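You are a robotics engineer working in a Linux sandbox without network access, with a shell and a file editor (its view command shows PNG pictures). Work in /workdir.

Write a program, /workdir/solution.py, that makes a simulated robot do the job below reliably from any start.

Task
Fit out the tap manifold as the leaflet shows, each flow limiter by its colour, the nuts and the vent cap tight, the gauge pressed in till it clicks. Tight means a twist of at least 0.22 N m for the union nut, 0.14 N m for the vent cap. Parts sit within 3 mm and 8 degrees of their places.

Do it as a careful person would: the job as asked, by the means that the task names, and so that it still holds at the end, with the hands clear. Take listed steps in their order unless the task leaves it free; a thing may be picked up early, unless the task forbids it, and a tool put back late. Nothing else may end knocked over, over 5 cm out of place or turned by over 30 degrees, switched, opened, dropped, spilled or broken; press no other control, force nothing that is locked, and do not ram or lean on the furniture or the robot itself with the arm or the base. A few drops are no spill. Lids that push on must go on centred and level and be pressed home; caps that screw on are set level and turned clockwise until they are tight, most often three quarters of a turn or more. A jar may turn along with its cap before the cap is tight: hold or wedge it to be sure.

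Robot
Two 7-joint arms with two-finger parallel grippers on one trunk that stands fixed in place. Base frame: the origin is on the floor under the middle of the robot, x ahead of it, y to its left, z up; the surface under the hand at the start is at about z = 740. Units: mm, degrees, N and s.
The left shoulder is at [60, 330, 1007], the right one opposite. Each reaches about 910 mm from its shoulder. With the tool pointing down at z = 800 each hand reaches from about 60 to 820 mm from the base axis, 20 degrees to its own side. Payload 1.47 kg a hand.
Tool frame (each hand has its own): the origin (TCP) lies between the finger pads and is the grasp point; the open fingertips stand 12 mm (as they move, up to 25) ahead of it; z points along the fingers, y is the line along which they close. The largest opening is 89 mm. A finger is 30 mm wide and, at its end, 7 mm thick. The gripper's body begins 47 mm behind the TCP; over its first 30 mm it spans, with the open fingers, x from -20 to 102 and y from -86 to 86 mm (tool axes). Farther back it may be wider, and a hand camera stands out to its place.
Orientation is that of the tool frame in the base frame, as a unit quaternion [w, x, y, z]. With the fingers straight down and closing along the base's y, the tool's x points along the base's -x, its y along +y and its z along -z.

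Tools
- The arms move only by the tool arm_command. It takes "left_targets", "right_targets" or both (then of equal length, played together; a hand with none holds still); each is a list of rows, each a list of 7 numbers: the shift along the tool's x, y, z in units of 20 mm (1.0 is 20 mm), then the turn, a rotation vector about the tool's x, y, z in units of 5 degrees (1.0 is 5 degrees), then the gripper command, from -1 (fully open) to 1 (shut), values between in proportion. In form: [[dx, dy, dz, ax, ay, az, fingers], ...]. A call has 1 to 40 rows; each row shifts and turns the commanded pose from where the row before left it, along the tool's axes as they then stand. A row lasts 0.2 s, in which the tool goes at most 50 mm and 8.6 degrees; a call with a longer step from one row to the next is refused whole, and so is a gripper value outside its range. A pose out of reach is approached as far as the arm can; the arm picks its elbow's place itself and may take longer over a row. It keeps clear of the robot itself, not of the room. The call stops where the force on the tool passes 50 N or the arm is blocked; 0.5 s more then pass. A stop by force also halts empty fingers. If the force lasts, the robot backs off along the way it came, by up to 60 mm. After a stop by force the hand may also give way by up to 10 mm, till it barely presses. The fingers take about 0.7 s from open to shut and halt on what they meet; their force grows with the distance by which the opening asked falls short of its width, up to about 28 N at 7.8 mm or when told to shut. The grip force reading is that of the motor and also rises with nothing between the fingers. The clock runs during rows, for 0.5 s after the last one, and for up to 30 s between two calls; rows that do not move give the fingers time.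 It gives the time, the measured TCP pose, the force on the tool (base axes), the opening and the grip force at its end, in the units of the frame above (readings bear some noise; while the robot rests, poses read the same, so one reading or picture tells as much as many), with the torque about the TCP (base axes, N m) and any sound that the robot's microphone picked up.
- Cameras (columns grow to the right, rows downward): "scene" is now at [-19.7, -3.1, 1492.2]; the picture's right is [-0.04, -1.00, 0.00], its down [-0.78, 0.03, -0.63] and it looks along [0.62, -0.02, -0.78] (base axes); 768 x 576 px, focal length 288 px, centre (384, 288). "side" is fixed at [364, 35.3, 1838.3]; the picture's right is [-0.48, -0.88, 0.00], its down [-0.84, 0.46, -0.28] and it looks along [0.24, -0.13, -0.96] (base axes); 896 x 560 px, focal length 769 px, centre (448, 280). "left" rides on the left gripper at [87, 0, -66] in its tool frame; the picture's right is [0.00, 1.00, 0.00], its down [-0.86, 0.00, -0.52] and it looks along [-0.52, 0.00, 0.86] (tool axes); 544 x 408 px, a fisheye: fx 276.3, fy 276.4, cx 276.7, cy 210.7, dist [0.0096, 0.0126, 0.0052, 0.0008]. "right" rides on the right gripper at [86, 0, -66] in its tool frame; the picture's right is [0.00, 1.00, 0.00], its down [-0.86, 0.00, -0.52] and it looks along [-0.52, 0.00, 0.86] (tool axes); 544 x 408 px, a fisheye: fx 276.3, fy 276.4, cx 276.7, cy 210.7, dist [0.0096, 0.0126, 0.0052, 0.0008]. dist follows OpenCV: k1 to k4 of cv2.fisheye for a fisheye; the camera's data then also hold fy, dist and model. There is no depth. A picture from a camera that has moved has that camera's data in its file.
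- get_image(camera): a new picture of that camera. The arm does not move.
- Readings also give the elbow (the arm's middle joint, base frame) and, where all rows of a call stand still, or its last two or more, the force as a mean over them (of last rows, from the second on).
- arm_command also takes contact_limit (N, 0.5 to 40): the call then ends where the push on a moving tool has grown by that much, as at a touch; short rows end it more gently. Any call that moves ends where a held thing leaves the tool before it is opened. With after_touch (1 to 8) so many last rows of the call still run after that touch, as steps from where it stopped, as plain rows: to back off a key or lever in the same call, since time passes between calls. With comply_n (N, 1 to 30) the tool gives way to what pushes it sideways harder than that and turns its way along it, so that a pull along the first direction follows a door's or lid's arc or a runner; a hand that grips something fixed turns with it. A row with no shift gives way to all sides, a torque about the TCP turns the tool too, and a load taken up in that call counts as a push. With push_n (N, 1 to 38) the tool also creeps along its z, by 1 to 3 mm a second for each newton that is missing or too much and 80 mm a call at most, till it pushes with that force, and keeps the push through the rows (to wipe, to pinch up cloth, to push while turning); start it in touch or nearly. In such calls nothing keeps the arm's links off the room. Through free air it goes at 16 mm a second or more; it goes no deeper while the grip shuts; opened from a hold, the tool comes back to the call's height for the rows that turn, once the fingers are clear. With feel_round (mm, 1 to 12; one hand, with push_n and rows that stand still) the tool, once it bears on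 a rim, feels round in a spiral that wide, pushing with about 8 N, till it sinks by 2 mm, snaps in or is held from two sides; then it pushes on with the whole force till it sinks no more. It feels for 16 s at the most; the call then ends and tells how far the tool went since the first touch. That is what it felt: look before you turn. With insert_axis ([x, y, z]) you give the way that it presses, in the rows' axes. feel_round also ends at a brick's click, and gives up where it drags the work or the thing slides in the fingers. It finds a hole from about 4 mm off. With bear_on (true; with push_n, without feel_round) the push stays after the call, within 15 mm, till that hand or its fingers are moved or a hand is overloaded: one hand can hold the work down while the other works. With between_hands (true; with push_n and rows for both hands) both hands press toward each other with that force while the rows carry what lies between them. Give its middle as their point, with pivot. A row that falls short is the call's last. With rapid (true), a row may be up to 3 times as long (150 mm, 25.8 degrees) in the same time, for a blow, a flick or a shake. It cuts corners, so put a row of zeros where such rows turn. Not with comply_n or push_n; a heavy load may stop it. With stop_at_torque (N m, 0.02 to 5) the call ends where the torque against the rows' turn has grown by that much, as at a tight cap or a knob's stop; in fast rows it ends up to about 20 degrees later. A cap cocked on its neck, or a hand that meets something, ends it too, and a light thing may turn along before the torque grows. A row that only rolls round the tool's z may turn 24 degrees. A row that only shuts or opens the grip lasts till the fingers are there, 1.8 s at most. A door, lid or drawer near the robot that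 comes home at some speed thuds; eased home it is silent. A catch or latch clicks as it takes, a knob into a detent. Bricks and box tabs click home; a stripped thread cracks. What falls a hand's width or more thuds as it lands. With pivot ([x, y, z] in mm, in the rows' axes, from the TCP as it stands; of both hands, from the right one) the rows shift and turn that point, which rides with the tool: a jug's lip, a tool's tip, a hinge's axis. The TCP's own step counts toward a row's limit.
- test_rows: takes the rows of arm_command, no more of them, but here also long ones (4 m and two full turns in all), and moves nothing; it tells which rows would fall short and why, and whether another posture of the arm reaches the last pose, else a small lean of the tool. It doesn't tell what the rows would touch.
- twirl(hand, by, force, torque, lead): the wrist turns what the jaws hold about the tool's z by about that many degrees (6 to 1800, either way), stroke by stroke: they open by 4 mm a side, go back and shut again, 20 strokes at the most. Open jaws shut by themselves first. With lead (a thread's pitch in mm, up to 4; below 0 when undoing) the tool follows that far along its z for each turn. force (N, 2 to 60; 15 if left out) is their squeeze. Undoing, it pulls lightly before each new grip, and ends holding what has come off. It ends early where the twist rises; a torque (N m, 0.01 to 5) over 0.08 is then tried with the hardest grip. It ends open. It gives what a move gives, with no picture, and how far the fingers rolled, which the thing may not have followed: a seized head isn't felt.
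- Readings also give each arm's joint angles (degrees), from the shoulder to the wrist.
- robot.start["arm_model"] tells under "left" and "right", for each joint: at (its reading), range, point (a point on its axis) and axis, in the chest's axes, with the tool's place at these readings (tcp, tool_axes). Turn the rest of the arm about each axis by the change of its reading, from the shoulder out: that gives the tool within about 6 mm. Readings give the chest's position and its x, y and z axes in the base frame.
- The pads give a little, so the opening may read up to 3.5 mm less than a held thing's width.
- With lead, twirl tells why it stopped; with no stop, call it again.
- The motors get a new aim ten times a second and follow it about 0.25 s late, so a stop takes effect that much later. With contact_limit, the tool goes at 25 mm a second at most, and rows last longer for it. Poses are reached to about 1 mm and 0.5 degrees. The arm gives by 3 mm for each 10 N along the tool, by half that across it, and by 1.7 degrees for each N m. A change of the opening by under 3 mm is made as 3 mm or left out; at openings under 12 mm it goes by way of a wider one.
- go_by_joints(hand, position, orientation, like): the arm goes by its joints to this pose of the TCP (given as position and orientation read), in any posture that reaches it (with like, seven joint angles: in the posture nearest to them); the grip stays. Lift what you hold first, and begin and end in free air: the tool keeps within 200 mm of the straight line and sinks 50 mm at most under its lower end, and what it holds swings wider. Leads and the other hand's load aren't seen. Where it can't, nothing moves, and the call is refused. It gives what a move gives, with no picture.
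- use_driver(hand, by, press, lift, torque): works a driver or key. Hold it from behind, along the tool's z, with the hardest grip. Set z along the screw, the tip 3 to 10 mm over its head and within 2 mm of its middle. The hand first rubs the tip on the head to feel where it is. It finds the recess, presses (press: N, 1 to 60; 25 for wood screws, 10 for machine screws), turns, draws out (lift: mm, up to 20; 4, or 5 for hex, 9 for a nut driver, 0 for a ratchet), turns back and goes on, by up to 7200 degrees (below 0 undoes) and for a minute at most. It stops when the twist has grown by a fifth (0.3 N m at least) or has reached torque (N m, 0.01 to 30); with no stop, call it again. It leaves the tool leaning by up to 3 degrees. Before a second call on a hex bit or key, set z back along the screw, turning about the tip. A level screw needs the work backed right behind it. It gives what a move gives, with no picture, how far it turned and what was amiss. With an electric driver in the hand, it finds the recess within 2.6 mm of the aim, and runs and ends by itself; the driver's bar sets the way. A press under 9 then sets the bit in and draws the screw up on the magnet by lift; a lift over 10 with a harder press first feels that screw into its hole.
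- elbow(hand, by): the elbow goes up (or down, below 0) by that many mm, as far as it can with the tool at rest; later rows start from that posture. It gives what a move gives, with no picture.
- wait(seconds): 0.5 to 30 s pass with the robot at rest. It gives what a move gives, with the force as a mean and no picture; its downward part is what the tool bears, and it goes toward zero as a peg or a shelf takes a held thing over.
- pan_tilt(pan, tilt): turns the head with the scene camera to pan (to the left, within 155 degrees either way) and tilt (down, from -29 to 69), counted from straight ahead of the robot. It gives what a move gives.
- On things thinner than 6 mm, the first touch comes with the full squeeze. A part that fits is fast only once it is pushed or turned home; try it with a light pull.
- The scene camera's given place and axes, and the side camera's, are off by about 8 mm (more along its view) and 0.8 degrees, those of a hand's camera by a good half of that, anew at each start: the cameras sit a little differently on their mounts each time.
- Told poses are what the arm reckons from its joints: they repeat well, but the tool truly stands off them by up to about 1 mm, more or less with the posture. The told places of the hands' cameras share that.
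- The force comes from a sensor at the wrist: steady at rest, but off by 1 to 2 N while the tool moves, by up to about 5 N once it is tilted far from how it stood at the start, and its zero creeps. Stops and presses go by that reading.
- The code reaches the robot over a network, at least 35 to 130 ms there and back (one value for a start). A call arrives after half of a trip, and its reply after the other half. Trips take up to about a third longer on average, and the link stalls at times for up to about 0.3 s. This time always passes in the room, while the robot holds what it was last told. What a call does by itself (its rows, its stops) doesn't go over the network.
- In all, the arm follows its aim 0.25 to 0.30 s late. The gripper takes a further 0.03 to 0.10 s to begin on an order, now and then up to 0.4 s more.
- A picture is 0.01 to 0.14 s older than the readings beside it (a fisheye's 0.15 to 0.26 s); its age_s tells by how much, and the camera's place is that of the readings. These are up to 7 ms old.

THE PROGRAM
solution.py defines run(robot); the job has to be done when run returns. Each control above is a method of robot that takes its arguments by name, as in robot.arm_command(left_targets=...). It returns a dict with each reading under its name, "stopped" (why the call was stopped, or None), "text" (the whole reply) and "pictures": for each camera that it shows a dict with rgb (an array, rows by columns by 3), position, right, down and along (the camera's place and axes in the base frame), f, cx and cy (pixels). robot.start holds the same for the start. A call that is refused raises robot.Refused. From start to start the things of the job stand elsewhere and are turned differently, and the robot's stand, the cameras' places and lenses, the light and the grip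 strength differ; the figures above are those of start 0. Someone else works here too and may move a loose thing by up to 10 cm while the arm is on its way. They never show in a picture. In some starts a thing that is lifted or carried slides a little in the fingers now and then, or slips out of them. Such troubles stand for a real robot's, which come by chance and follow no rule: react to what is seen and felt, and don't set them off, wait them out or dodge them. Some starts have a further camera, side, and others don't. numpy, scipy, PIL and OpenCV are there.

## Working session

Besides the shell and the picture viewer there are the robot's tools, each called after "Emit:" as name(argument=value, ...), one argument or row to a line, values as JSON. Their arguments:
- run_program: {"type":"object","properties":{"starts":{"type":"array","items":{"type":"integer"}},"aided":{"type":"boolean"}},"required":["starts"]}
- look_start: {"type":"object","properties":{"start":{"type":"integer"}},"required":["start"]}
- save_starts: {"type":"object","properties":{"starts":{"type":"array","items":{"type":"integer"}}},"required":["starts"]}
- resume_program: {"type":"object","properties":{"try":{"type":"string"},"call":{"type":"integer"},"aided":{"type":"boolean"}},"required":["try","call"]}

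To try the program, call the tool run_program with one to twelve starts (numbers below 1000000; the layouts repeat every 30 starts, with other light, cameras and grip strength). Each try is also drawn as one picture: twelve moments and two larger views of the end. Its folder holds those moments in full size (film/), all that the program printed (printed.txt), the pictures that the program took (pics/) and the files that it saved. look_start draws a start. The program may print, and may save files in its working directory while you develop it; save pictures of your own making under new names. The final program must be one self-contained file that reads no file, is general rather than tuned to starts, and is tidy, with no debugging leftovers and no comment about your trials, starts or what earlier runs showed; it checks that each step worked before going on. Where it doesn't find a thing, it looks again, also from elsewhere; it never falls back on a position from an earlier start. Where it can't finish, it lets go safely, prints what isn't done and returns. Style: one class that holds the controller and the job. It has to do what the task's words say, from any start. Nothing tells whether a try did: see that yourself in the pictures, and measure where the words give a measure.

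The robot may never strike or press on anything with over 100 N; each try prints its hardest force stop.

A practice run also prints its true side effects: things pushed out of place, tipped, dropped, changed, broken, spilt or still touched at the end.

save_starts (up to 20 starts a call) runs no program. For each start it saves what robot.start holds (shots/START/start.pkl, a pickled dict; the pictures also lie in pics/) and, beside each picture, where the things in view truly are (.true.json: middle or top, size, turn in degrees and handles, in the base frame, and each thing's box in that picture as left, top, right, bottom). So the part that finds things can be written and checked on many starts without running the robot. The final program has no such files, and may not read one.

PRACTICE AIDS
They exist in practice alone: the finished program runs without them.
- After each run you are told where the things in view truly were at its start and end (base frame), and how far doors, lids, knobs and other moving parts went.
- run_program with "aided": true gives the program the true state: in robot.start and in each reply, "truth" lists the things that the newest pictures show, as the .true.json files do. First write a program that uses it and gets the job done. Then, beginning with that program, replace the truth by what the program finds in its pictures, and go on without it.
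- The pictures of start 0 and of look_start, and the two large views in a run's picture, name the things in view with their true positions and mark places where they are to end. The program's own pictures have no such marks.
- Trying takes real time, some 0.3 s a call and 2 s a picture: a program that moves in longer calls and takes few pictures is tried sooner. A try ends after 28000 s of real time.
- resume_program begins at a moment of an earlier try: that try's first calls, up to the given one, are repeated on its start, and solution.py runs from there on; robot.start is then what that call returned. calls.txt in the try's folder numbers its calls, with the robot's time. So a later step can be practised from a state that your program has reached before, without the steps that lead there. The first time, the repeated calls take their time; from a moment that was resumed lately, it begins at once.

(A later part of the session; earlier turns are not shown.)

```bash
cd /workdir; python3 -c "
import json,glob
for s in range(30):
    th={}
    cams=[]
    for f in sorted(glob.glob(f'shots/{s}/pics/*.true.json')):
        d=json.load(open(f)); cams.append(f.split('_')[-1][:-10]+str(len(d['things'])))
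        for t in d['things']:
            th[(t['name'],tuple(t.get('centre',t.get('top',[]))))]=t
    print(s,cams)
    if s<4 or any(k[0] not in ('mesh strainer','hose tail','union nut') and 'limiter' not in k[0] for k in th):
        for k in sorted(th): print('   ',{a:b for a,b in th[k].items() if a!='box'})
    else:
        print('   ',[ (k[0][:6],)+k[1] for k in sorted(th)])
"
```

```text
0 ['left16', 'right16', 'scene16', 'side16']
    {'name': 'blue flow limiter', 'centre': [384.0, -225.0, 748.0], 'size': [16.0, 16.0, 16.0], 'yaw': -61.0, 'tilt': 0, 'foot_top_z': [740.0, 756.0]}
    {'name': 'green flow limiter', 'centre': [485.0, -173.0, 748.0], 'size': [16.0, 16.0, 16.0], 'yaw': 85.0, 'tilt': 0, 'foot_top_z': [740.0, 756.0]}
    {'name': 'green flow limiter', 'centre': [500.0, -375.0, 748.0], 'size': [16.0, 16.0, 16.0], 'yaw': -174.0, 'tilt': 0, 'foot_top_z': [740.0, 756.0]}
    {'name': 'hose tail', 'centre': [432.0, 67.0, 760.0], 'size': [24.0, 24.0, 40.0], 'yaw': 142.0, 'tilt': 0, 'foot_top_z': [740.0, 780.0]}
    {'name': 'hose tail', 'centre': [495.0, 56.0, 760.0], 'size': [24.0, 24.0, 40.0], 'yaw': -52.0, 'tilt': 0, 'foot_top_z': [740.0, 780.0]}
    {'name': 'hose tail', 'centre': [581.0, 284.0, 760.0], 'size': [24.0, 24.0, 40.0], 'yaw': 44.0, 'tilt': 0, 'foot_top_z': [740.0, 780.0]}
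    {'name': 'hose tail', 'centre': [754.0, 160.0, 760.0], 'size': [24.0, 24.0, 40.0], 'yaw': -25.0, 'tilt': 0, 'foot_top_z': [740.0, 780.0]}
    {'name': 'mesh strainer', 'centre': [586.0, -69.0, 750.0], 'size': [16.0, 16.0, 20.0], 'yaw': 119.0, 'tilt': 0, 'foot_top_z': [740.0, 760.0]}
    {'name': 'mesh strainer', 'centre': [592.0, 29.0, 750.0], 'size': [16.0, 16.0, 20.0], 'yaw': -68.0, 'tilt': 0, 'foot_top_z': [740.0, 760.0]}
    {'name': 'mesh strainer', 'centre': [594.0, -207.0, 750.0], 'size': [16.0, 16.0, 20.0], 'yaw': 133.0, 'tilt': 0, 'foot_top_z': [740.0, 760.0]}
    {'name': 'mesh strainer', 'centre': [767.0, 5.0, 750.0], 'size': [16.0, 16.0, 20.0], 'yaw': -124.0, 'tilt': 0, 'foot_top_z': [740.0, 760.0]}
    {'name': 'orange flow limiter', 'centre': [432.0, -389.0, 748.0], 'size': [16.0, 16.0, 16.0], 'yaw': 29.0, 'tilt': 0, 'foot_top_z': [740.0, 756.0]}
    {'name': 'union nut', 'centre': [578.0, -252.0, 752.0], 'size': [34.0, 32.0, 25.0], 'yaw': 178.0, 'tilt': 0, 'foot_top_z': [740.0, 765.0]}
    {'name': 'union nut', 'centre': [585.0, -338.0, 752.0], 'size': [34.0, 32.0, 25.0], 'yaw': 165.0, 'tilt': 0, 'foot_top_z': [740.0, 765.0]}
    {'name': 'union nut', 'centre': [586.0, -118.0, 752.0], 'size': [34.0, 32.0, 25.0], 'yaw': -61.0, 'tilt': 0, 'foot_top_z': [740.0, 765.0]}
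    {'name': 'union nut', 'centre': [691.0, -440.0, 752.0], 'size': [34.0, 32.0, 25.0], 'yaw': -161.0, 'tilt': 0, 'foot_top_z': [740.0, 765.0]}
1 ['left16', 'right16', 'scene16', 'side16']
    {'name': 'blue flow limiter', 'centre': [454.0, -103.0, 748.0], 'size': [16.0, 16.0, 16.0], 'yaw': 99.0, 'tilt': 0, 'foot_top_z': [740.0, 756.0]}
    {'name': 'green flow limiter', 'centre': [457.0, -143.0, 748.0], 'size': [16.0, 16.0, 16.0], 'yaw': 142.0, 'tilt': 0, 'foot_top_z': [740.0, 756.0]}
    {'name': 'green flow limiter', 'centre': [513.0, -174.0, 748.0], 'size': [16.0, 16.0, 16.0], 'yaw': -15.0, 'tilt': 0, 'foot_top_z': [740.0, 756.0]}
    {'name': 'hose tail', 'centre': [458.0, 355.0, 760.0], 'size': [24.0, 24.0, 40.0], 'yaw': 39.0, 'tilt': 0, 'foot_top_z': [740.0, 780.0]}
    {'name': 'hose tail', 'centre': [524.0, 66.0, 760.0], 'size': [24.0, 24.0, 40.0], 'yaw': 30.0, 'tilt': 0, 'foot_top_z': [740.0, 780.0]}
    {'name': 'hose tail', 'centre': [571.0, 360.0, 760.0], 'size': [24.0, 24.0, 40.0], 'yaw': -89.0, 'tilt': 0, 'foot_top_z': [740.0, 780.0]}
    {'name': 'hose tail', 'centre': [614.0, 374.0, 760.0], 'size': [24.0, 24.0, 40.0], 'yaw': -94.0, 'tilt': 0, 'foot_top_z': [740.0, 780.0]}
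    {'name': 'mesh strainer', 'centre': [553.0, 263.0, 750.0], 'size': [16.0, 16.0, 20.0], 'yaw': -176.0, 'tilt': 0, 'foot_top_z': [740.0, 760.0]}
    {'name': 'mesh strainer', 'centre': [603.0, 45.0, 750.0], 'size': [16.0, 16.0, 20.0], 'yaw': -102.0, 'tilt': 0, 'foot_top_z': [740.0, 760.0]}
    {'name': 'mesh strainer', 'centre': [739.0, 232.0, 750.0], 'size': [16.0, 16.0, 20.0], 'yaw': 13.0, 'tilt': 0, 'foot_top_z': [740.0, 760.0]}
    {'name': 'mesh strainer', 'centre': [781.0, 414.0, 750.0], 'size': [16.0, 16.0, 20.0], 'yaw': -51.0, 'tilt': 0, 'foot_top_z': [740.0, 760.0]}
    {'name': 'orange flow limiter', 'centre': [631.0, -372.0, 748.0], 'size': [16.0, 16.0, 16.0], 'yaw': -50.0, 'tilt': 0, 'foot_top_z': [740.0, 756.0]}
    {'name': 'union nut', 'centre': [543.0, -45.0, 752.0], 'size': [34.0, 32.0, 25.0], 'yaw': -174.0, 'tilt': 0, 'foot_top_z': [740.0, 765.0]}
    {'name': 'union nut', 'centre': [570.0, -212.0, 752.0], 'size': [34.0, 32.0, 25.0], 'yaw': -96.0, 'tilt': 0, 'foot_top_z': [740.0, 765.0]}
    {'name': 'union nut', 'centre': [583.0, -148.0, 752.0], 'size': [34.0, 32.0, 25.0], 'yaw': 173.0, 'tilt': 0, 'foot_top_z': [740.0, 765.0]}
    {'name': 'union nut', 'centre': [698.0, -279.0, 752.0], 'size': [34.0, 32.0, 25.0], 'yaw': -18.0, 'tilt': 0, 'foot_top_z': [740.0, 765.0]}
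2 ['left16', 'right16', 'scene16', 'side16']
    {'name': 'blue flow limiter', 'centre': [512.0, -127.0, 748.0], 'size': [16.0, 16.0, 16.0], 'yaw': -107.0, 'tilt': 0, 'foot_top_z': [740.0, 756.0]}
    {'name': 'green flow limiter', 'centre': [515.0, -168.0, 748.0], 'size': [16.0, 16.0, 16.0], 'yaw': 128.0, 'tilt': 0, 'foot_top_z': [740.0, 756.0]}
    {'name': 'green flow limiter', 'centre': [653.0, -300.0, 748.0], 'size': [16.0, 16.0, 16.0], 'yaw': 67.0, 'tilt': 0, 'foot_top_z': [740.0, 756.0]}
    {'name': 'hose tail', 'centre': [351.0, 303.0, 760.0], 'size': [24.0, 24.0, 40.0], 'yaw': 50.0, 'tilt': 0, 'foot_top_z': [740.0, 780.0]}
    {'name': 'hose tail', 'centre': [550.0, 64.0, 760.0], 'size': [24.0, 24.0, 40.0], 'yaw': -85.0, 'tilt': 0, 'foot_top_z': [740.0, 780.0]}
    {'name': 'hose tail', 'centre': [597.0, -39.0, 760.0], 'size': [24.0, 24.0, 40.0], 'yaw': -174.0, 'tilt': 0, 'foot_top_z': [740.0, 780.0]}
    {'name': 'hose tail', 'centre': [749.0, 264.0, 760.0], 'size': [24.0, 24.0, 40.0], 'yaw': 75.0, 'tilt': 0, 'foot_top_z': [740.0, 780.0]}
    {'name': 'mesh strainer', 'centre': [407.0, 99.0, 750.0], 'size': [16.0, 16.0, 20.0], 'yaw': 165.0, 'tilt': 0, 'foot_top_z': [740.0, 760.0]}
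    {'name': 'mesh strainer', 'centre': [416.0, 1.0, 750.0], 'size': [16.0, 16.0, 20.0], 'yaw': -135.0, 'tilt': 0, 'foot_top_z': [740.0, 760.0]}
    {'name': 'mesh strainer', 'centre': [454.0, -11.0, 750.0], 'size': [16.0, 16.0, 20.0], 'yaw': 5.0, 'tilt': 0, 'foot_top_z': [740.0, 760.0]}
    {'name': 'mesh strainer', 'centre': [572.0, 203.0, 750.0], 'size': [16.0, 16.0, 20.0], 'yaw': -109.0, 'tilt': 0, 'foot_top_z': [740.0, 760.0]}
    {'name': 'orange flow limiter', 'centre': [578.0, -341.0, 748.0], 'size': [16.0, 16.0, 16.0], 'yaw': -147.0, 'tilt': 0, 'foot_top_z': [740.0, 756.0]}
    {'name': 'union nut', 'centre': [538.0, -52.0, 752.0], 'size': [34.0, 32.0, 25.0], 'yaw': -89.0, 'tilt': 0, 'foot_top_z': [740.0, 765.0]}
    {'name': 'union nut', 'centre': [593.0, -164.0, 752.0], 'size': [34.0, 32.0, 25.0], 'yaw': -55.0, 'tilt': 0, 'foot_top_z': [740.0, 765.0]}
    {'name': 'union nut', 'centre': [674.0, -436.0, 752.0], 'size': [34.0, 32.0, 25.0], 'yaw': -47.0, 'tilt': 0, 'foot_top_z': [740.0, 765.0]}
    {'name': 'union nut', 'centre': [685.0, -356.0, 752.0], 'size': [34.0, 32.0, 25.0], 'yaw': 160.0, 'tilt': 0, 'foot_top_z': [740.0, 765.0]}
3 ['left16', 'right16', 'scene16', 'side16']
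    {'name': 'blue flow limiter', 'centre': [510.0, -223.0, 748.0], 'size': [16.0, 16.0, 16.0], 'yaw': -13.0, 'tilt': 0, 'foot_top_z': [740.0, 756.0]}
    {'name': 'green flow limiter', 'centre': [451.0, -175.0, 748.0], 'size': [16.0, 16.0, 16.0], 'yaw': -18.0, 'tilt': 0, 'foot_top_z': [740.0, 756.0]}
    {'name': 'green flow limiter', 'centre': [587.0, -310.0, 748.0], 'size': [16.0, 16.0, 16.0], 'yaw': 94.0, 'tilt': 0, 'foot_top_z': [740.0, 756.0]}
    {'name': 'hose tail', 'centre': [455.0, 8.0, 760.0], 'size': [24.0, 24.0, 40.0], 'yaw': 22.0, 'tilt': 0, 'foot_top_z': [740.0, 780.0]}
    {'name': 'hose tail', 'centre': [598.0, 102.0, 760.0], 'size': [24.0, 24.0, 40.0], 'yaw': 151.0, 'tilt': 0, 'foot_top_z': [740.0, 780.0]}
    {'name': 'hose tail', 'centre': [764.0, -141.0, 760.0], 'size': [24.0, 24.0, 40.0], 'yaw': 76.0, 'tilt': 0, 'foot_top_z': [740.0, 780.0]}
    {'name': 'hose tail', 'centre': [768.0, 48.0, 760.0], 'size': [24.0, 24.0, 40.0], 'yaw': -74.0, 'tilt': 0, 'foot_top_z': [740.0, 780.0]}
    {'name': 'mesh strainer', 'centre': [510.0, 120.0, 750.0], 'size': [16.0, 16.0, 20.0], 'yaw': -136.0, 'tilt': 0, 'foot_top_z': [740.0, 760.0]}
    {'name': 'mesh strainer', 'centre': [596.0, 316.0, 750.0], 'size': [16.0, 16.0, 20.0], 'yaw': 48.0, 'tilt': 0, 'foot_top_z': [740.0, 760.0]}
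    {'name': 'mesh strainer', 'centre': [597.0, -120.0, 750.0], 'size': [16.0, 16.0, 20.0], 'yaw': -157.0, 'tilt': 0, 'foot_top_z': [740.0, 760.0]}
    {'name': 'mesh strainer', 'centre': [600.0, -29.0, 750.0], 'size': [16.0, 16.0, 20.0], 'yaw': -47.0, 'tilt': 0, 'foot_top_z': [740.0, 760.0]}
    {'name': 'orange flow limiter', 'centre': [635.0, -292.0, 748.0], 'size': [16.0, 16.0, 16.0], 'yaw': -6.0, 'tilt': 0, 'foot_top_z': [740.0, 756.0]}
    {'name': 'union nut', 'centre': [531.0, -130.0, 752.0], 'size': [34.0, 32.0, 25.0], 'yaw': -58.0, 'tilt': 0, 'foot_top_z': [740.0, 765.0]}
    {'name': 'union nut', 'centre': [585.0, -199.0, 752.0], 'size': [34.0, 32.0, 25.0], 'yaw': -111.0, 'tilt': 0, 'foot_top_z': [740.0, 765.0]}
    {'name': 'union nut', 'centre': [681.0, -299.0, 752.0], 'size': [34.0, 32.0, 25.0], 'yaw': -88.0, 'tilt': 0, 'foot_top_z': [740.0, 765.0]}
    {'name': 'union nut', 'centre': [738.0, -444.0, 752.0], 'size': [34.0, 32.0, 25.0], 'yaw': -105.0, 'tilt': 0, 'foot_top_z': [740.0, 765.0]}
4 ['left16', 'right16', 'scene16', 'side16']
    [('blue f', 506.0, -75.0, 748.0), ('green ', 420.0, 3.0, 748.0), ('green ', 448.0, -105.0, 748.0), ('hose t', 530.0, 363.0, 760.0), ('hose t', 543.0, 267.0, 760.0), ('hose t', 606.0, -23.0, 760.0), ('hose t', 774.0, 59.0, 760.0), ('mesh s', 572.0, 204.0, 750.0), ('mesh s', 583.0, 27.0, 750.0), ('mesh s', 621.0, 46.0, 750.0), ('mesh s', 743.0, 107.0, 750.0), ('orange', 418.0, -192.0, 748.0), ('union ', 513.0, 66.0, 752.0), ('union ', 551.0, -188.0, 752.0), ('union ', 554.0, -87.0, 752.0), ('union ', 557.0, -276.0, 752.0)]
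5 ['left16', 'right16', 'scene16', 'side16']
    [('blue f', 515.0, -67.0, 748.0), ('green ', 503.0, 0.0, 748.0), ('green ', 534.0, -254.0, 748.0), ('hose t', 469.0, 377.0, 760.0), ('hose t', 519.0, 129.0, 760.0), ('hose t', 535.0, 354.0, 760.0), ('hose t', 617.0, 372.0, 760.0), ('mesh s', 438.0, 138.0, 750.0), ('mesh s', 608.0, 171.0, 750.0), ('mesh s', 759.0, 170.0, 750.0), ('mesh s', 792.0, 248.0, 750.0), ('orange', 614.0, -320.0, 748.0), ('union ', 582.0, 51.0, 752.0), ('union ', 585.0, -47.0, 752.0), ('union ', 648.0, -191.0, 752.0), ('union ', 677.0, -330.0, 752.0)]
6 ['left16', 'right16', 'scene16', 'side16']
    [('blue f', 593.0, -124.0, 748.0), ('green ', 408.0, -148.0, 748.0), ('green ', 541.0, -14.0, 748.0), ('hose t', 534.0, 140.0, 760.0), ('hose t', 543.0, 274.0, 760.0), ('hose t', 768.0, -98.0, 760.0), ('hose t', 780.0, 254.0, 760.0), ('mesh s', 487.0, 49.0, 750.0), ('mesh s', 500.0, 217.0, 750.0), ('mesh s', 614.0, 371.0, 750.0), ('mesh s', 619.0, 115.0, 750.0), ('orange', 520.0, -273.0, 748.0), ('union ', 562.0, 45.0, 752.0), ('union ', 574.0, -235.0, 752.0), ('union ', 582.0, -73.0, 752.0), ('union ', 638.0, -227.0, 752.0)]
7 ['left16', 'right16', 'scene16', 'side16']
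    [('blue f', 483.0, -72.0, 748.0), ('green ', 500.0, -189.0, 748.0), ('green ', 554.0, -2.0, 748.0), ('hose t', 469.0, 118.0, 760.0), ('hose t', 532.0, 233.0, 760.0), ('hose t', 555.0, 466.0, 760.0), ('hose t', 578.0, 301.0, 760.0), ('mesh s', 543.0, 345.0, 750.0), ('mesh s', 595.0, 355.0, 750.0), ('mesh s', 636.0, 333.0, 750.0), ('mesh s', 758.0, -69.0, 750.0), ('orange', 373.0, -137.0, 748.0), ('union ', 546.0, 71.0, 752.0), ('union ', 564.0, -51.0, 752.0), ('union ', 574.0, -186.0, 752.0), ('union ', 604.0, -246.0, 752.0)]
8 ['left16', 'right16', 'scene16', 'side16']
    [('blue f', 506.0, -127.0, 748.0), ('green ', 464.0, -77.0, 748.0), ('green ', 497.0, -172.0, 748.0), ('hose t', 522.0, 62.0, 760.0), ('hose t', 539.0, 281.0, 760.0), ('hose t', 581.0, 235.0, 760.0), ('hose t', 590.0, 182.0, 760.0), ('mesh s', 420.0, 248.0, 750.0), ('mesh s', 472.0, 140.0, 750.0), ('mesh s', 598.0, 47.0, 750.0), ('mesh s', 762.0, 29.0, 750.0), ('orange', 635.0, -374.0, 748.0), ('union ', 556.0, -49.0, 752.0), ('union ', 562.0, -136.0, 752.0), ('union ', 608.0, -247.0, 752.0), ('union ', 622.0, -307.0, 752.0)]
9 ['left16', 'right16', 'scene16', 'side16']
    [('blue f', 521.0, -165.0, 748.0), ('green ', 477.0, -207.0, 748.0), ('green ', 505.0, 49.0, 748.0), ('hose t', 484.0, -114.0, 760.0), ('hose t', 578.0, 389.0, 760.0), ('hose t', 794.0, 56.0, 760.0), ('hose t', 819.0, 318.0, 760.0), ('mesh s', 511.0, 417.0, 750.0), ('mesh s', 553.0, 94.0, 750.0), ('mesh s', 596.0, 172.0, 750.0), ('mesh s', 628.0, -16.0, 750.0), ('orange', 487.0, -252.0, 748.0), ('union ', 574.0, -182.0, 752.0), ('union ', 576.0, -99.0, 752.0), ('union ', 594.0, -243.0, 752.0), ('union ', 691.0, -328.0, 752.0)]
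10 ['left16', 'right16', 'scene16', 'side16']
    [('blue f', 407.0, 25.0, 748.0), ('green ', 421.0, -169.0, 748.0), ('green ', 455.0, 44.0, 748.0), ('hose t', 492.0, 259.0, 760.0), ('hose t', 558.0, 364.0, 760.0), ('hose t', 790.0, 35.0, 760.0), ('hose t', 793.0, 211.0, 760.0), ('mesh s', 561.0, 126.0, 750.0), ('mesh s', 568.0, 250.0, 750.0), ('mesh s', 617.0, 130.0, 750.0), ('mesh s', 631.0, 381.0, 750.0), ('orange', 624.0, -258.0, 748.0), ('union ', 539.0, 73.0, 752.0), ('union ', 583.0, -137.0, 752.0), ('union ', 591.0, -55.0, 752.0), ('union ', 709.0, -268.0, 752.0)]
11 ['left16', 'right16', 'scene16', 'side16']
    [('blue f', 544.0, -92.0, 748.0), ('green ', 481.0, -287.0, 748.0), ('green ', 661.0, -234.0, 748.0), ('hose t', 503.0, 172.0, 760.0), ('hose t', 566.0, -38.0, 760.0), ('hose t', 625.0, -2.0, 760.0), ('hose t', 665.0, 296.0, 760.0), ('mesh s', 476.0, 274.0, 750.0), ('mesh s', 557.0, 122.0, 750.0), ('mesh s', 611.0, -88.0, 750.0), ('mesh s', 673.0, 353.0, 750.0), ('orange', 532.0, -239.0, 748.0), ('union ', 574.0, 23.0, 752.0), ('union ', 634.0, -152.0, 752.0), ('union ', 659.0, -52.0, 752.0), ('union ', 778.0, -308.0, 752.0)]
12 ['left16', 'right16', 'scene16', 'side16']
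    [('blue f', 477.0, -7.0, 748.0), ('green ', 606.0, -53.0, 748.0), ('green ', 628.0, -243.0, 748.0), ('hose t', 408.0, 131.0, 760.0), ('hose t', 500.0, 344.0, 760.0), ('hose t', 607.0, 27.0, 760.0), ('hose t', 828.0, 175.0, 760.0), ('mesh s', 489.0, 210.0, 750.0), ('mesh s', 575.0, 285.0, 750.0), ('mesh s', 609.0, 375.0, 750.0), ('mesh s', 679.0, 322.0, 750.0), ('orange', 502.0, -263.0, 748.0), ('union ', 557.0, 102.0, 752.0), ('union ', 639.0, -183.0, 752.0), ('union ', 672.0, -62.0, 752.0), ('union ', 718.0, -260.0, 752.0)]
13 ['left16', 'right16', 'scene16', 'side16']
    [('blue f', 516.0, -140.0, 748.0), ('green ', 383.0, 18.0, 748.0), ('green ', 508.0, -248.0, 748.0), ('hose t', 410.0, 213.0, 760.0), ('hose t', 521.0, 333.0, 760.0), ('hose t', 619.0, 83.0, 760.0), ('hose t', 765.0, 289.0, 760.0), ('mesh s', 507.0, 398.0, 750.0), ('mesh s', 518.0, 123.0, 750.0), ('mesh s', 577.0, -8.0, 750.0), ('mesh s', 748.0, 129.0, 750.0), ('orange', 462.0, -109.0, 748.0), ('union ', 592.0, -128.0, 752.0), ('union ', 596.0, -57.0, 752.0), ('union ', 614.0, -285.0, 752.0), ('union ', 695.0, -192.0, 752.0)]
14 ['left16', 'right16', 'scene16', 'side16']
    [('blue f', 710.0, -362.0, 748.0), ('green ', 467.0, -230.0, 748.0), ('green ', 505.0, -283.0, 748.0), ('hose t', 496.0, -128.0, 760.0), ('hose t', 557.0, -21.0, 760.0), ('hose t', 558.0, 156.0, 760.0), ('hose t', 585.0, 93.0, 760.0), ('mesh s', 456.0, 100.0, 750.0), ('mesh s', 510.0, 253.0, 750.0), ('mesh s', 559.0, -83.0, 750.0), ('mesh s', 784.0, 136.0, 750.0), ('orange', 415.0, -262.0, 748.0), ('union ', 540.0, -351.0, 752.0), ('union ', 598.0, -215.0, 752.0), ('union ', 602.0, -133.0, 752.0), ('union ', 641.0, -419.0, 752.0)]
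15 ['left16', 'right16', 'scene16', 'side16']
    [('blue f', 563.0, -144.0, 748.0), ('green ', 425.0, -104.0, 748.0), ('green ', 659.0, -231.0, 748.0), ('hose t', 426.0, -16.0, 760.0), ('hose t', 485.0, 297.0, 760.0), ('hose t', 492.0, 102.0, 760.0), ('hose t', 595.0, 96.0, 760.0), ('mesh s', 558.0, 212.0, 750.0), ('mesh s', 588.0, 13.0, 750.0), ('mesh s', 595.0, 284.0, 750.0), ('mesh s', 606.0, 185.0, 750.0), ('orange', 464.0, -293.0, 748.0), ('union ', 513.0, -66.0, 752.0), ('union ', 577.0, -80.0, 752.0), ('union ', 580.0, -259.0, 752.0), ('union ', 655.0, -314.0, 752.0)]
16 ['left16', 'right16', 'scene16', 'side16']
    [('blue f', 469.0, -187.0, 748.0), ('green ', 498.0, -343.0, 748.0), ('green ', 516.0, -164.0, 748.0), ('hose t', 500.0, -27.0, 760.0), ('hose t', 600.0, 39.0, 760.0), ('hose t', 628.0, -101.0, 760.0), ('hose t', 637.0, 244.0, 760.0), ('mesh s', 487.0, 24.0, 750.0), ('mesh s', 488.0, 173.0, 750.0), ('mesh s', 568.0, 210.0, 750.0), ('mesh s', 768.0, -28.0, 750.0), ('orange', 422.0, -382.0, 748.0), ('union ', 512.0, -271.0, 752.0), ('union ', 574.0, -224.0, 752.0), ('union ', 574.0, -115.0, 752.0), ('union ', 608.0, -409.0, 752.0)]
17 ['left16', 'right16', 'scene16', 'side16']
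    [('blue f', 622.0, -311.0, 748.0), ('green ', 441.0, -189.0, 748.0), ('green ', 511.0, -75.0, 748.0), ('hose t', 443.0, -73.0, 760.0), ('hose t', 544.0, 253.0, 760.0), ('hose t', 556.0, -52.0, 760.0), ('hose t', 806.0, 148.0, 760.0), ('mesh s', 525.0, 170.0, 750.0), ('mesh s', 555.0, 137.0, 750.0), ('mesh s', 590.0, 231.0, 750.0), ('mesh s', 615.0, 289.0, 750.0), ('orange', 474.0, -321.0, 748.0), ('union ', 551.0, -279.0, 752.0), ('union ', 571.0, -166.0, 752.0), ('union ', 598.0, -223.0, 752.0), ('union ', 669.0, -371.0, 752.0)]
18 ['left16', 'right16', 'scene16', 'side16']
    [('blue f', 521.0, 22.0, 748.0), ('green ', 529.0, -98.0, 748.0), ('green ', 550.0, -192.0, 748.0), ('hose t', 505.0, 365.0, 760.0), ('hose t', 529.0, 100.0, 760.0), ('hose t', 788.0, 267.0, 760.0), ('hose t', 824.0, 467.0, 760.0), ('mesh s', 422.0, 433.0, 750.0), ('mesh s', 473.0, 118.0, 750.0), ('mesh s', 598.0, 147.0, 750.0), ('mesh s', 631.0, 473.0, 750.0), ('orange', 413.0, -186.0, 748.0), ('union ', 583.0, 13.0, 752.0), ('union ', 589.0, -69.0, 752.0), ('union ', 591.0, -329.0, 752.0), ('union ', 598.0, -168.0, 752.0)]
19 ['left16', 'right16', 'scene16', 'side16']
    [('blue f', 526.0, -22.0, 748.0), ('green ', 523.0, -101.0, 748.0), ('green ', 545.0, -186.0, 748.0), ('hose t', 411.0, 78.0, 760.0), ('hose t', 451.0, 308.0, 760.0), ('hose t', 775.0, 402.0, 760.0), ('hose t', 806.0, 70.0, 760.0), ('mesh s', 510.0, 456.0, 750.0), ('mesh s', 572.0, 109.0, 750.0), ('mesh s', 643.0, 391.0, 750.0), ('mesh s', 796.0, 196.0, 750.0), ('orange', 580.0, -260.0, 748.0), ('union ', 471.0, 44.0, 752.0), ('union ', 572.0, -16.0, 752.0), ('union ', 609.0, -202.0, 752.0), ('union ', 728.0, -135.0, 752.0)]
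20 ['left16', 'right16', 'scene16', 'side16']
    [('blue f', 384.0, -50.0, 748.0), ('green ', 485.0, -81.0, 748.0), ('green ', 496.0, -269.0, 748.0), ('hose t', 532.0, 82.0, 760.0), ('hose t', 535.0, 271.0, 760.0), ('hose t', 564.0, 218.0, 760.0), ('hose t', 589.0, 123.0, 760.0), ('mesh s', 473.0, 346.0, 750.0), ('mesh s', 566.0, -45.0, 750.0), ('mesh s', 791.0, 200.0, 750.0), ('mesh s', 820.0, 247.0, 750.0), ('orange', 408.0, -276.0, 748.0), ('union ', 529.0, 9.0, 752.0), ('union ', 534.0, -123.0, 752.0), ('union ', 585.0, -207.0, 752.0), ('union ', 598.0, 11.0, 752.0)]
21 ['left16', 'right16', 'scene16', 'side16']
    [('blue f', 625.0, -216.0, 748.0), ('green ', 530.0, -142.0, 748.0), ('green ', 599.0, -395.0, 748.0), ('hose t', 485.0, 45.0, 760.0), ('hose t', 537.0, -187.0, 760.0), ('hose t', 604.0, 58.0, 760.0), ('hose t', 643.0, 217.0, 760.0), ('mesh s', 485.0, -10.0, 750.0), ('mesh s', 543.0, 300.0, 750.0), ('mesh s', 589.0, 343.0, 750.0), ('mesh s', 797.0, 95.0, 750.0), ('orange', 684.0, -400.0, 748.0), ('union ', 520.0, -401.0, 752.0), ('union ', 589.0, -154.0, 752.0), ('union ', 597.0, -45.0, 752.0), ('union ', 605.0, -294.0, 752.0)]
22 ['left16', 'right16', 'scene16', 'side16']
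    [('blue f', 485.0, -198.0, 748.0), ('green ', 507.0, -367.0, 748.0), ('green ', 538.0, -26.0, 748.0), ('hose t', 435.0, -238.0, 760.0), ('hose t', 474.0, -8.0, 760.0), ('hose t', 484.0, -97.0, 760.0), ('hose t', 554.0, 129.0, 760.0), ('mesh s', 464.0, -55.0, 750.0), ('mesh s', 539.0, 248.0, 750.0), ('mesh s', 565.0, 283.0, 750.0), ('mesh s', 596.0, 84.0, 750.0), ('orange', 460.0, -285.0, 748.0), ('union ', 557.0, -116.0, 752.0), ('union ', 573.0, -282.0, 752.0), ('union ', 573.0, -221.0, 752.0), ('union ', 722.0, -451.0, 752.0)]
23 ['left16', 'right16', 'scene16', 'side16']
    [('blue f', 455.0, -203.0, 748.0), ('green ', 396.0, -238.0, 748.0), ('green ', 408.0, -131.0, 748.0), ('hose t', 415.0, 183.0, 760.0), ('hose t', 424.0, 92.0, 760.0), ('hose t', 554.0, 324.0, 760.0), ('hose t', 598.0, 58.0, 760.0), ('mesh s', 406.0, 287.0, 750.0), ('mesh s', 467.0, -122.0, 750.0), ('mesh s', 546.0, -73.0, 750.0), ('mesh s', 608.0, -38.0, 750.0), ('orange', 651.0, -454.0, 748.0), ('union ', 552.0, -134.0, 752.0), ('union ', 575.0, -249.0, 752.0), ('union ', 592.0, -330.0, 752.0), ('union ', 746.0, -383.0, 752.0)]
24 ['left16', 'right16', 'scene16', 'side16']
    [('blue f', 497.0, -85.0, 748.0), ('green ', 424.0, -150.0, 748.0), ('green ', 580.0, -207.0, 748.0), ('hose t', 566.0, 124.0, 760.0), ('hose t', 622.0, 133.0, 760.0), ('hose t', 753.0, -98.0, 760.0), ('hose t', 768.0, -13.0, 760.0), ('mesh s', 486.0, 263.0, 750.0), ('mesh s', 492.0, 134.0, 750.0), ('mesh s', 496.0, -37.0, 750.0), ('mesh s', 774.0, 190.0, 750.0), ('orange', 486.0, -319.0, 748.0), ('union ', 557.0, 35.0, 752.0), ('union ', 558.0, -133.0, 752.0), ('union ', 588.0, -256.0, 752.0), ('union ', 632.0, -318.0, 752.0)]
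25 ['left16', 'right16', 'scene16', 'side16']
    [('blue f', 559.0, -180.0, 748.0), ('green ', 546.0, -312.0, 748.0), ('green ', 559.0, -119.0, 748.0), ('hose t', 429.0, 61.0, 760.0), ('hose t', 522.0, 289.0, 760.0), ('hose t', 596.0, 121.0, 760.0), ('hose t', 769.0, -40.0, 760.0), ('mesh s', 462.0, 200.0, 750.0), ('mesh s', 488.0, 94.0, 750.0), ('mesh s', 543.0, 108.0, 750.0), ('mesh s', 569.0, 57.0, 750.0), ('orange', 519.0, -276.0, 748.0), ('union ', 510.0, -159.0, 752.0), ('union ', 531.0, -55.0, 752.0), ('union ', 596.0, -352.0, 752.0), ('union ', 671.0, -279.0, 752.0)]
26 ['left16', 'right16', 'scene16', 'side16']
    [('blue f', 555.0, -229.0, 748.0), ('green ', 530.0, -158.0, 748.0), ('green ', 566.0, -363.0, 748.0), ('hose t', 463.0, -90.0, 760.0), ('hose t', 463.0, -14.0, 760.0), ('hose t', 514.0, -53.0, 760.0), ('hose t', 578.0, 7.0, 760.0), ('mesh s', 446.0, 169.0, 750.0), ('mesh s', 579.0, 267.0, 750.0), ('mesh s', 615.0, 136.0, 750.0), ('mesh s', 852.0, 63.0, 750.0), ('orange', 407.0, -238.0, 748.0), ('union ', 496.0, -239.0, 752.0), ('union ', 600.0, -101.0, 752.0), ('union ', 614.0, -207.0, 752.0), ('union ', 715.0, -464.0, 752.0)]
27 ['left16', 'right16', 'scene16', 'side16']
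    [('blue f', 513.0, -55.0, 748.0), ('green ', 512.0, -185.0, 748.0), ('green ', 576.0, 29.0, 748.0), ('hose t', 439.0, 57.0, 760.0), ('hose t', 606.0, 177.0, 760.0), ('hose t', 762.0, 266.0, 760.0), ('hose t', 785.0, -47.0, 760.0), ('mesh s', 351.0, 280.0, 750.0), ('mesh s', 501.0, 221.0, 750.0), ('mesh s', 504.0, 378.0, 750.0), ('mesh s', 523.0, 6.0, 750.0), ('orange', 667.0, -309.0, 748.0), ('union ', 461.0, 4.0, 752.0), ('union ', 575.0, 123.0, 752.0), ('union ', 597.0, -171.0, 752.0), ('union ', 684.0, -213.0, 752.0)]
28 ['left16', 'right16', 'scene16', 'side16']
    [('blue f', 605.0, -210.0, 748.0), ('green ', 460.0, -53.0, 748.0), ('green ', 634.0, -323.0, 748.0), ('hose t', 547.0, 251.0, 760.0), ('hose t', 589.0, -156.0, 760.0), ('hose t', 636.0, 111.0, 760.0), ('hose t', 697.0, 368.0, 760.0), ('mesh s', 548.0, 320.0, 750.0), ('mesh s', 606.0, 219.0, 750.0), ('mesh s', 649.0, -19.0, 750.0), ('mesh s', 658.0, 236.0, 750.0), ('orange', 610.0, -289.0, 748.0), ('union ', 517.0, -56.0, 752.0), ('union ', 609.0, -384.0, 752.0), ('union ', 625.0, -95.0, 752.0), ('union ', 654.0, -236.0, 752.0)]
29 ['left16', 'right16', 'scene16', 'side16']
    [('blue f', 423.0, -119.0, 748.0), ('green ', 459.0, -119.0, 748.0), ('green ', 574.0, -95.0, 748.0), ('hose t', 469.0, -31.0, 760.0), ('hose t', 508.0, 218.0, 760.0), ('hose t', 514.0, 43.0, 760.0), ('hose t', 570.0, 178.0, 760.0), ('mesh s', 482.0, 269.0, 750.0), ('mesh s', 561.0, 123.0, 750.0), ('mesh s', 605.0, 241.0, 750.0), ('mesh s', 791.0, 54.0, 750.0), ('orange', 386.0, -166.0, 748.0), ('union ', 573.0, 59.0, 752.0), ('union ', 582.0, -273.0, 752.0), ('union ', 583.0, -178.0, 752.0), ('union ', 587.0, -30.0, 752.0)]
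```

```bash
cd /workdir; mkdir -p tmp; python3 -c "
import cv2,numpy as np
for g in range(0,30,6):
    ims=[cv2.imread(f'shots/{s}/pics/000_side.png') for s in range(g,g+6)]
    for s,i in zip(range(g,g+6),ims): cv2.putText(i,str(s),(5,30),0,1,(0,255,255),2)
    cv2.imwrite(f'tmp/side_{g}.png',np.vstack([np.hstack(ims[i:i+2]) for i in range(0,6,2)]))
    ims=[cv2.imread(f'shots/{s}/pics/000_scene.png') for s in range(g,g+6)]
    for s,i in zip(range(g,g+6),ims): cv2.putText(i,str(s),(5,30),0,1,(0,255,255),2)
    cv2.imwrite(f'tmp/scene_{g}.png',np.vstack([np.hstack(ims[i:i+2]) for i in range(0,6,2)]))
"
```

```text
(no output)
```

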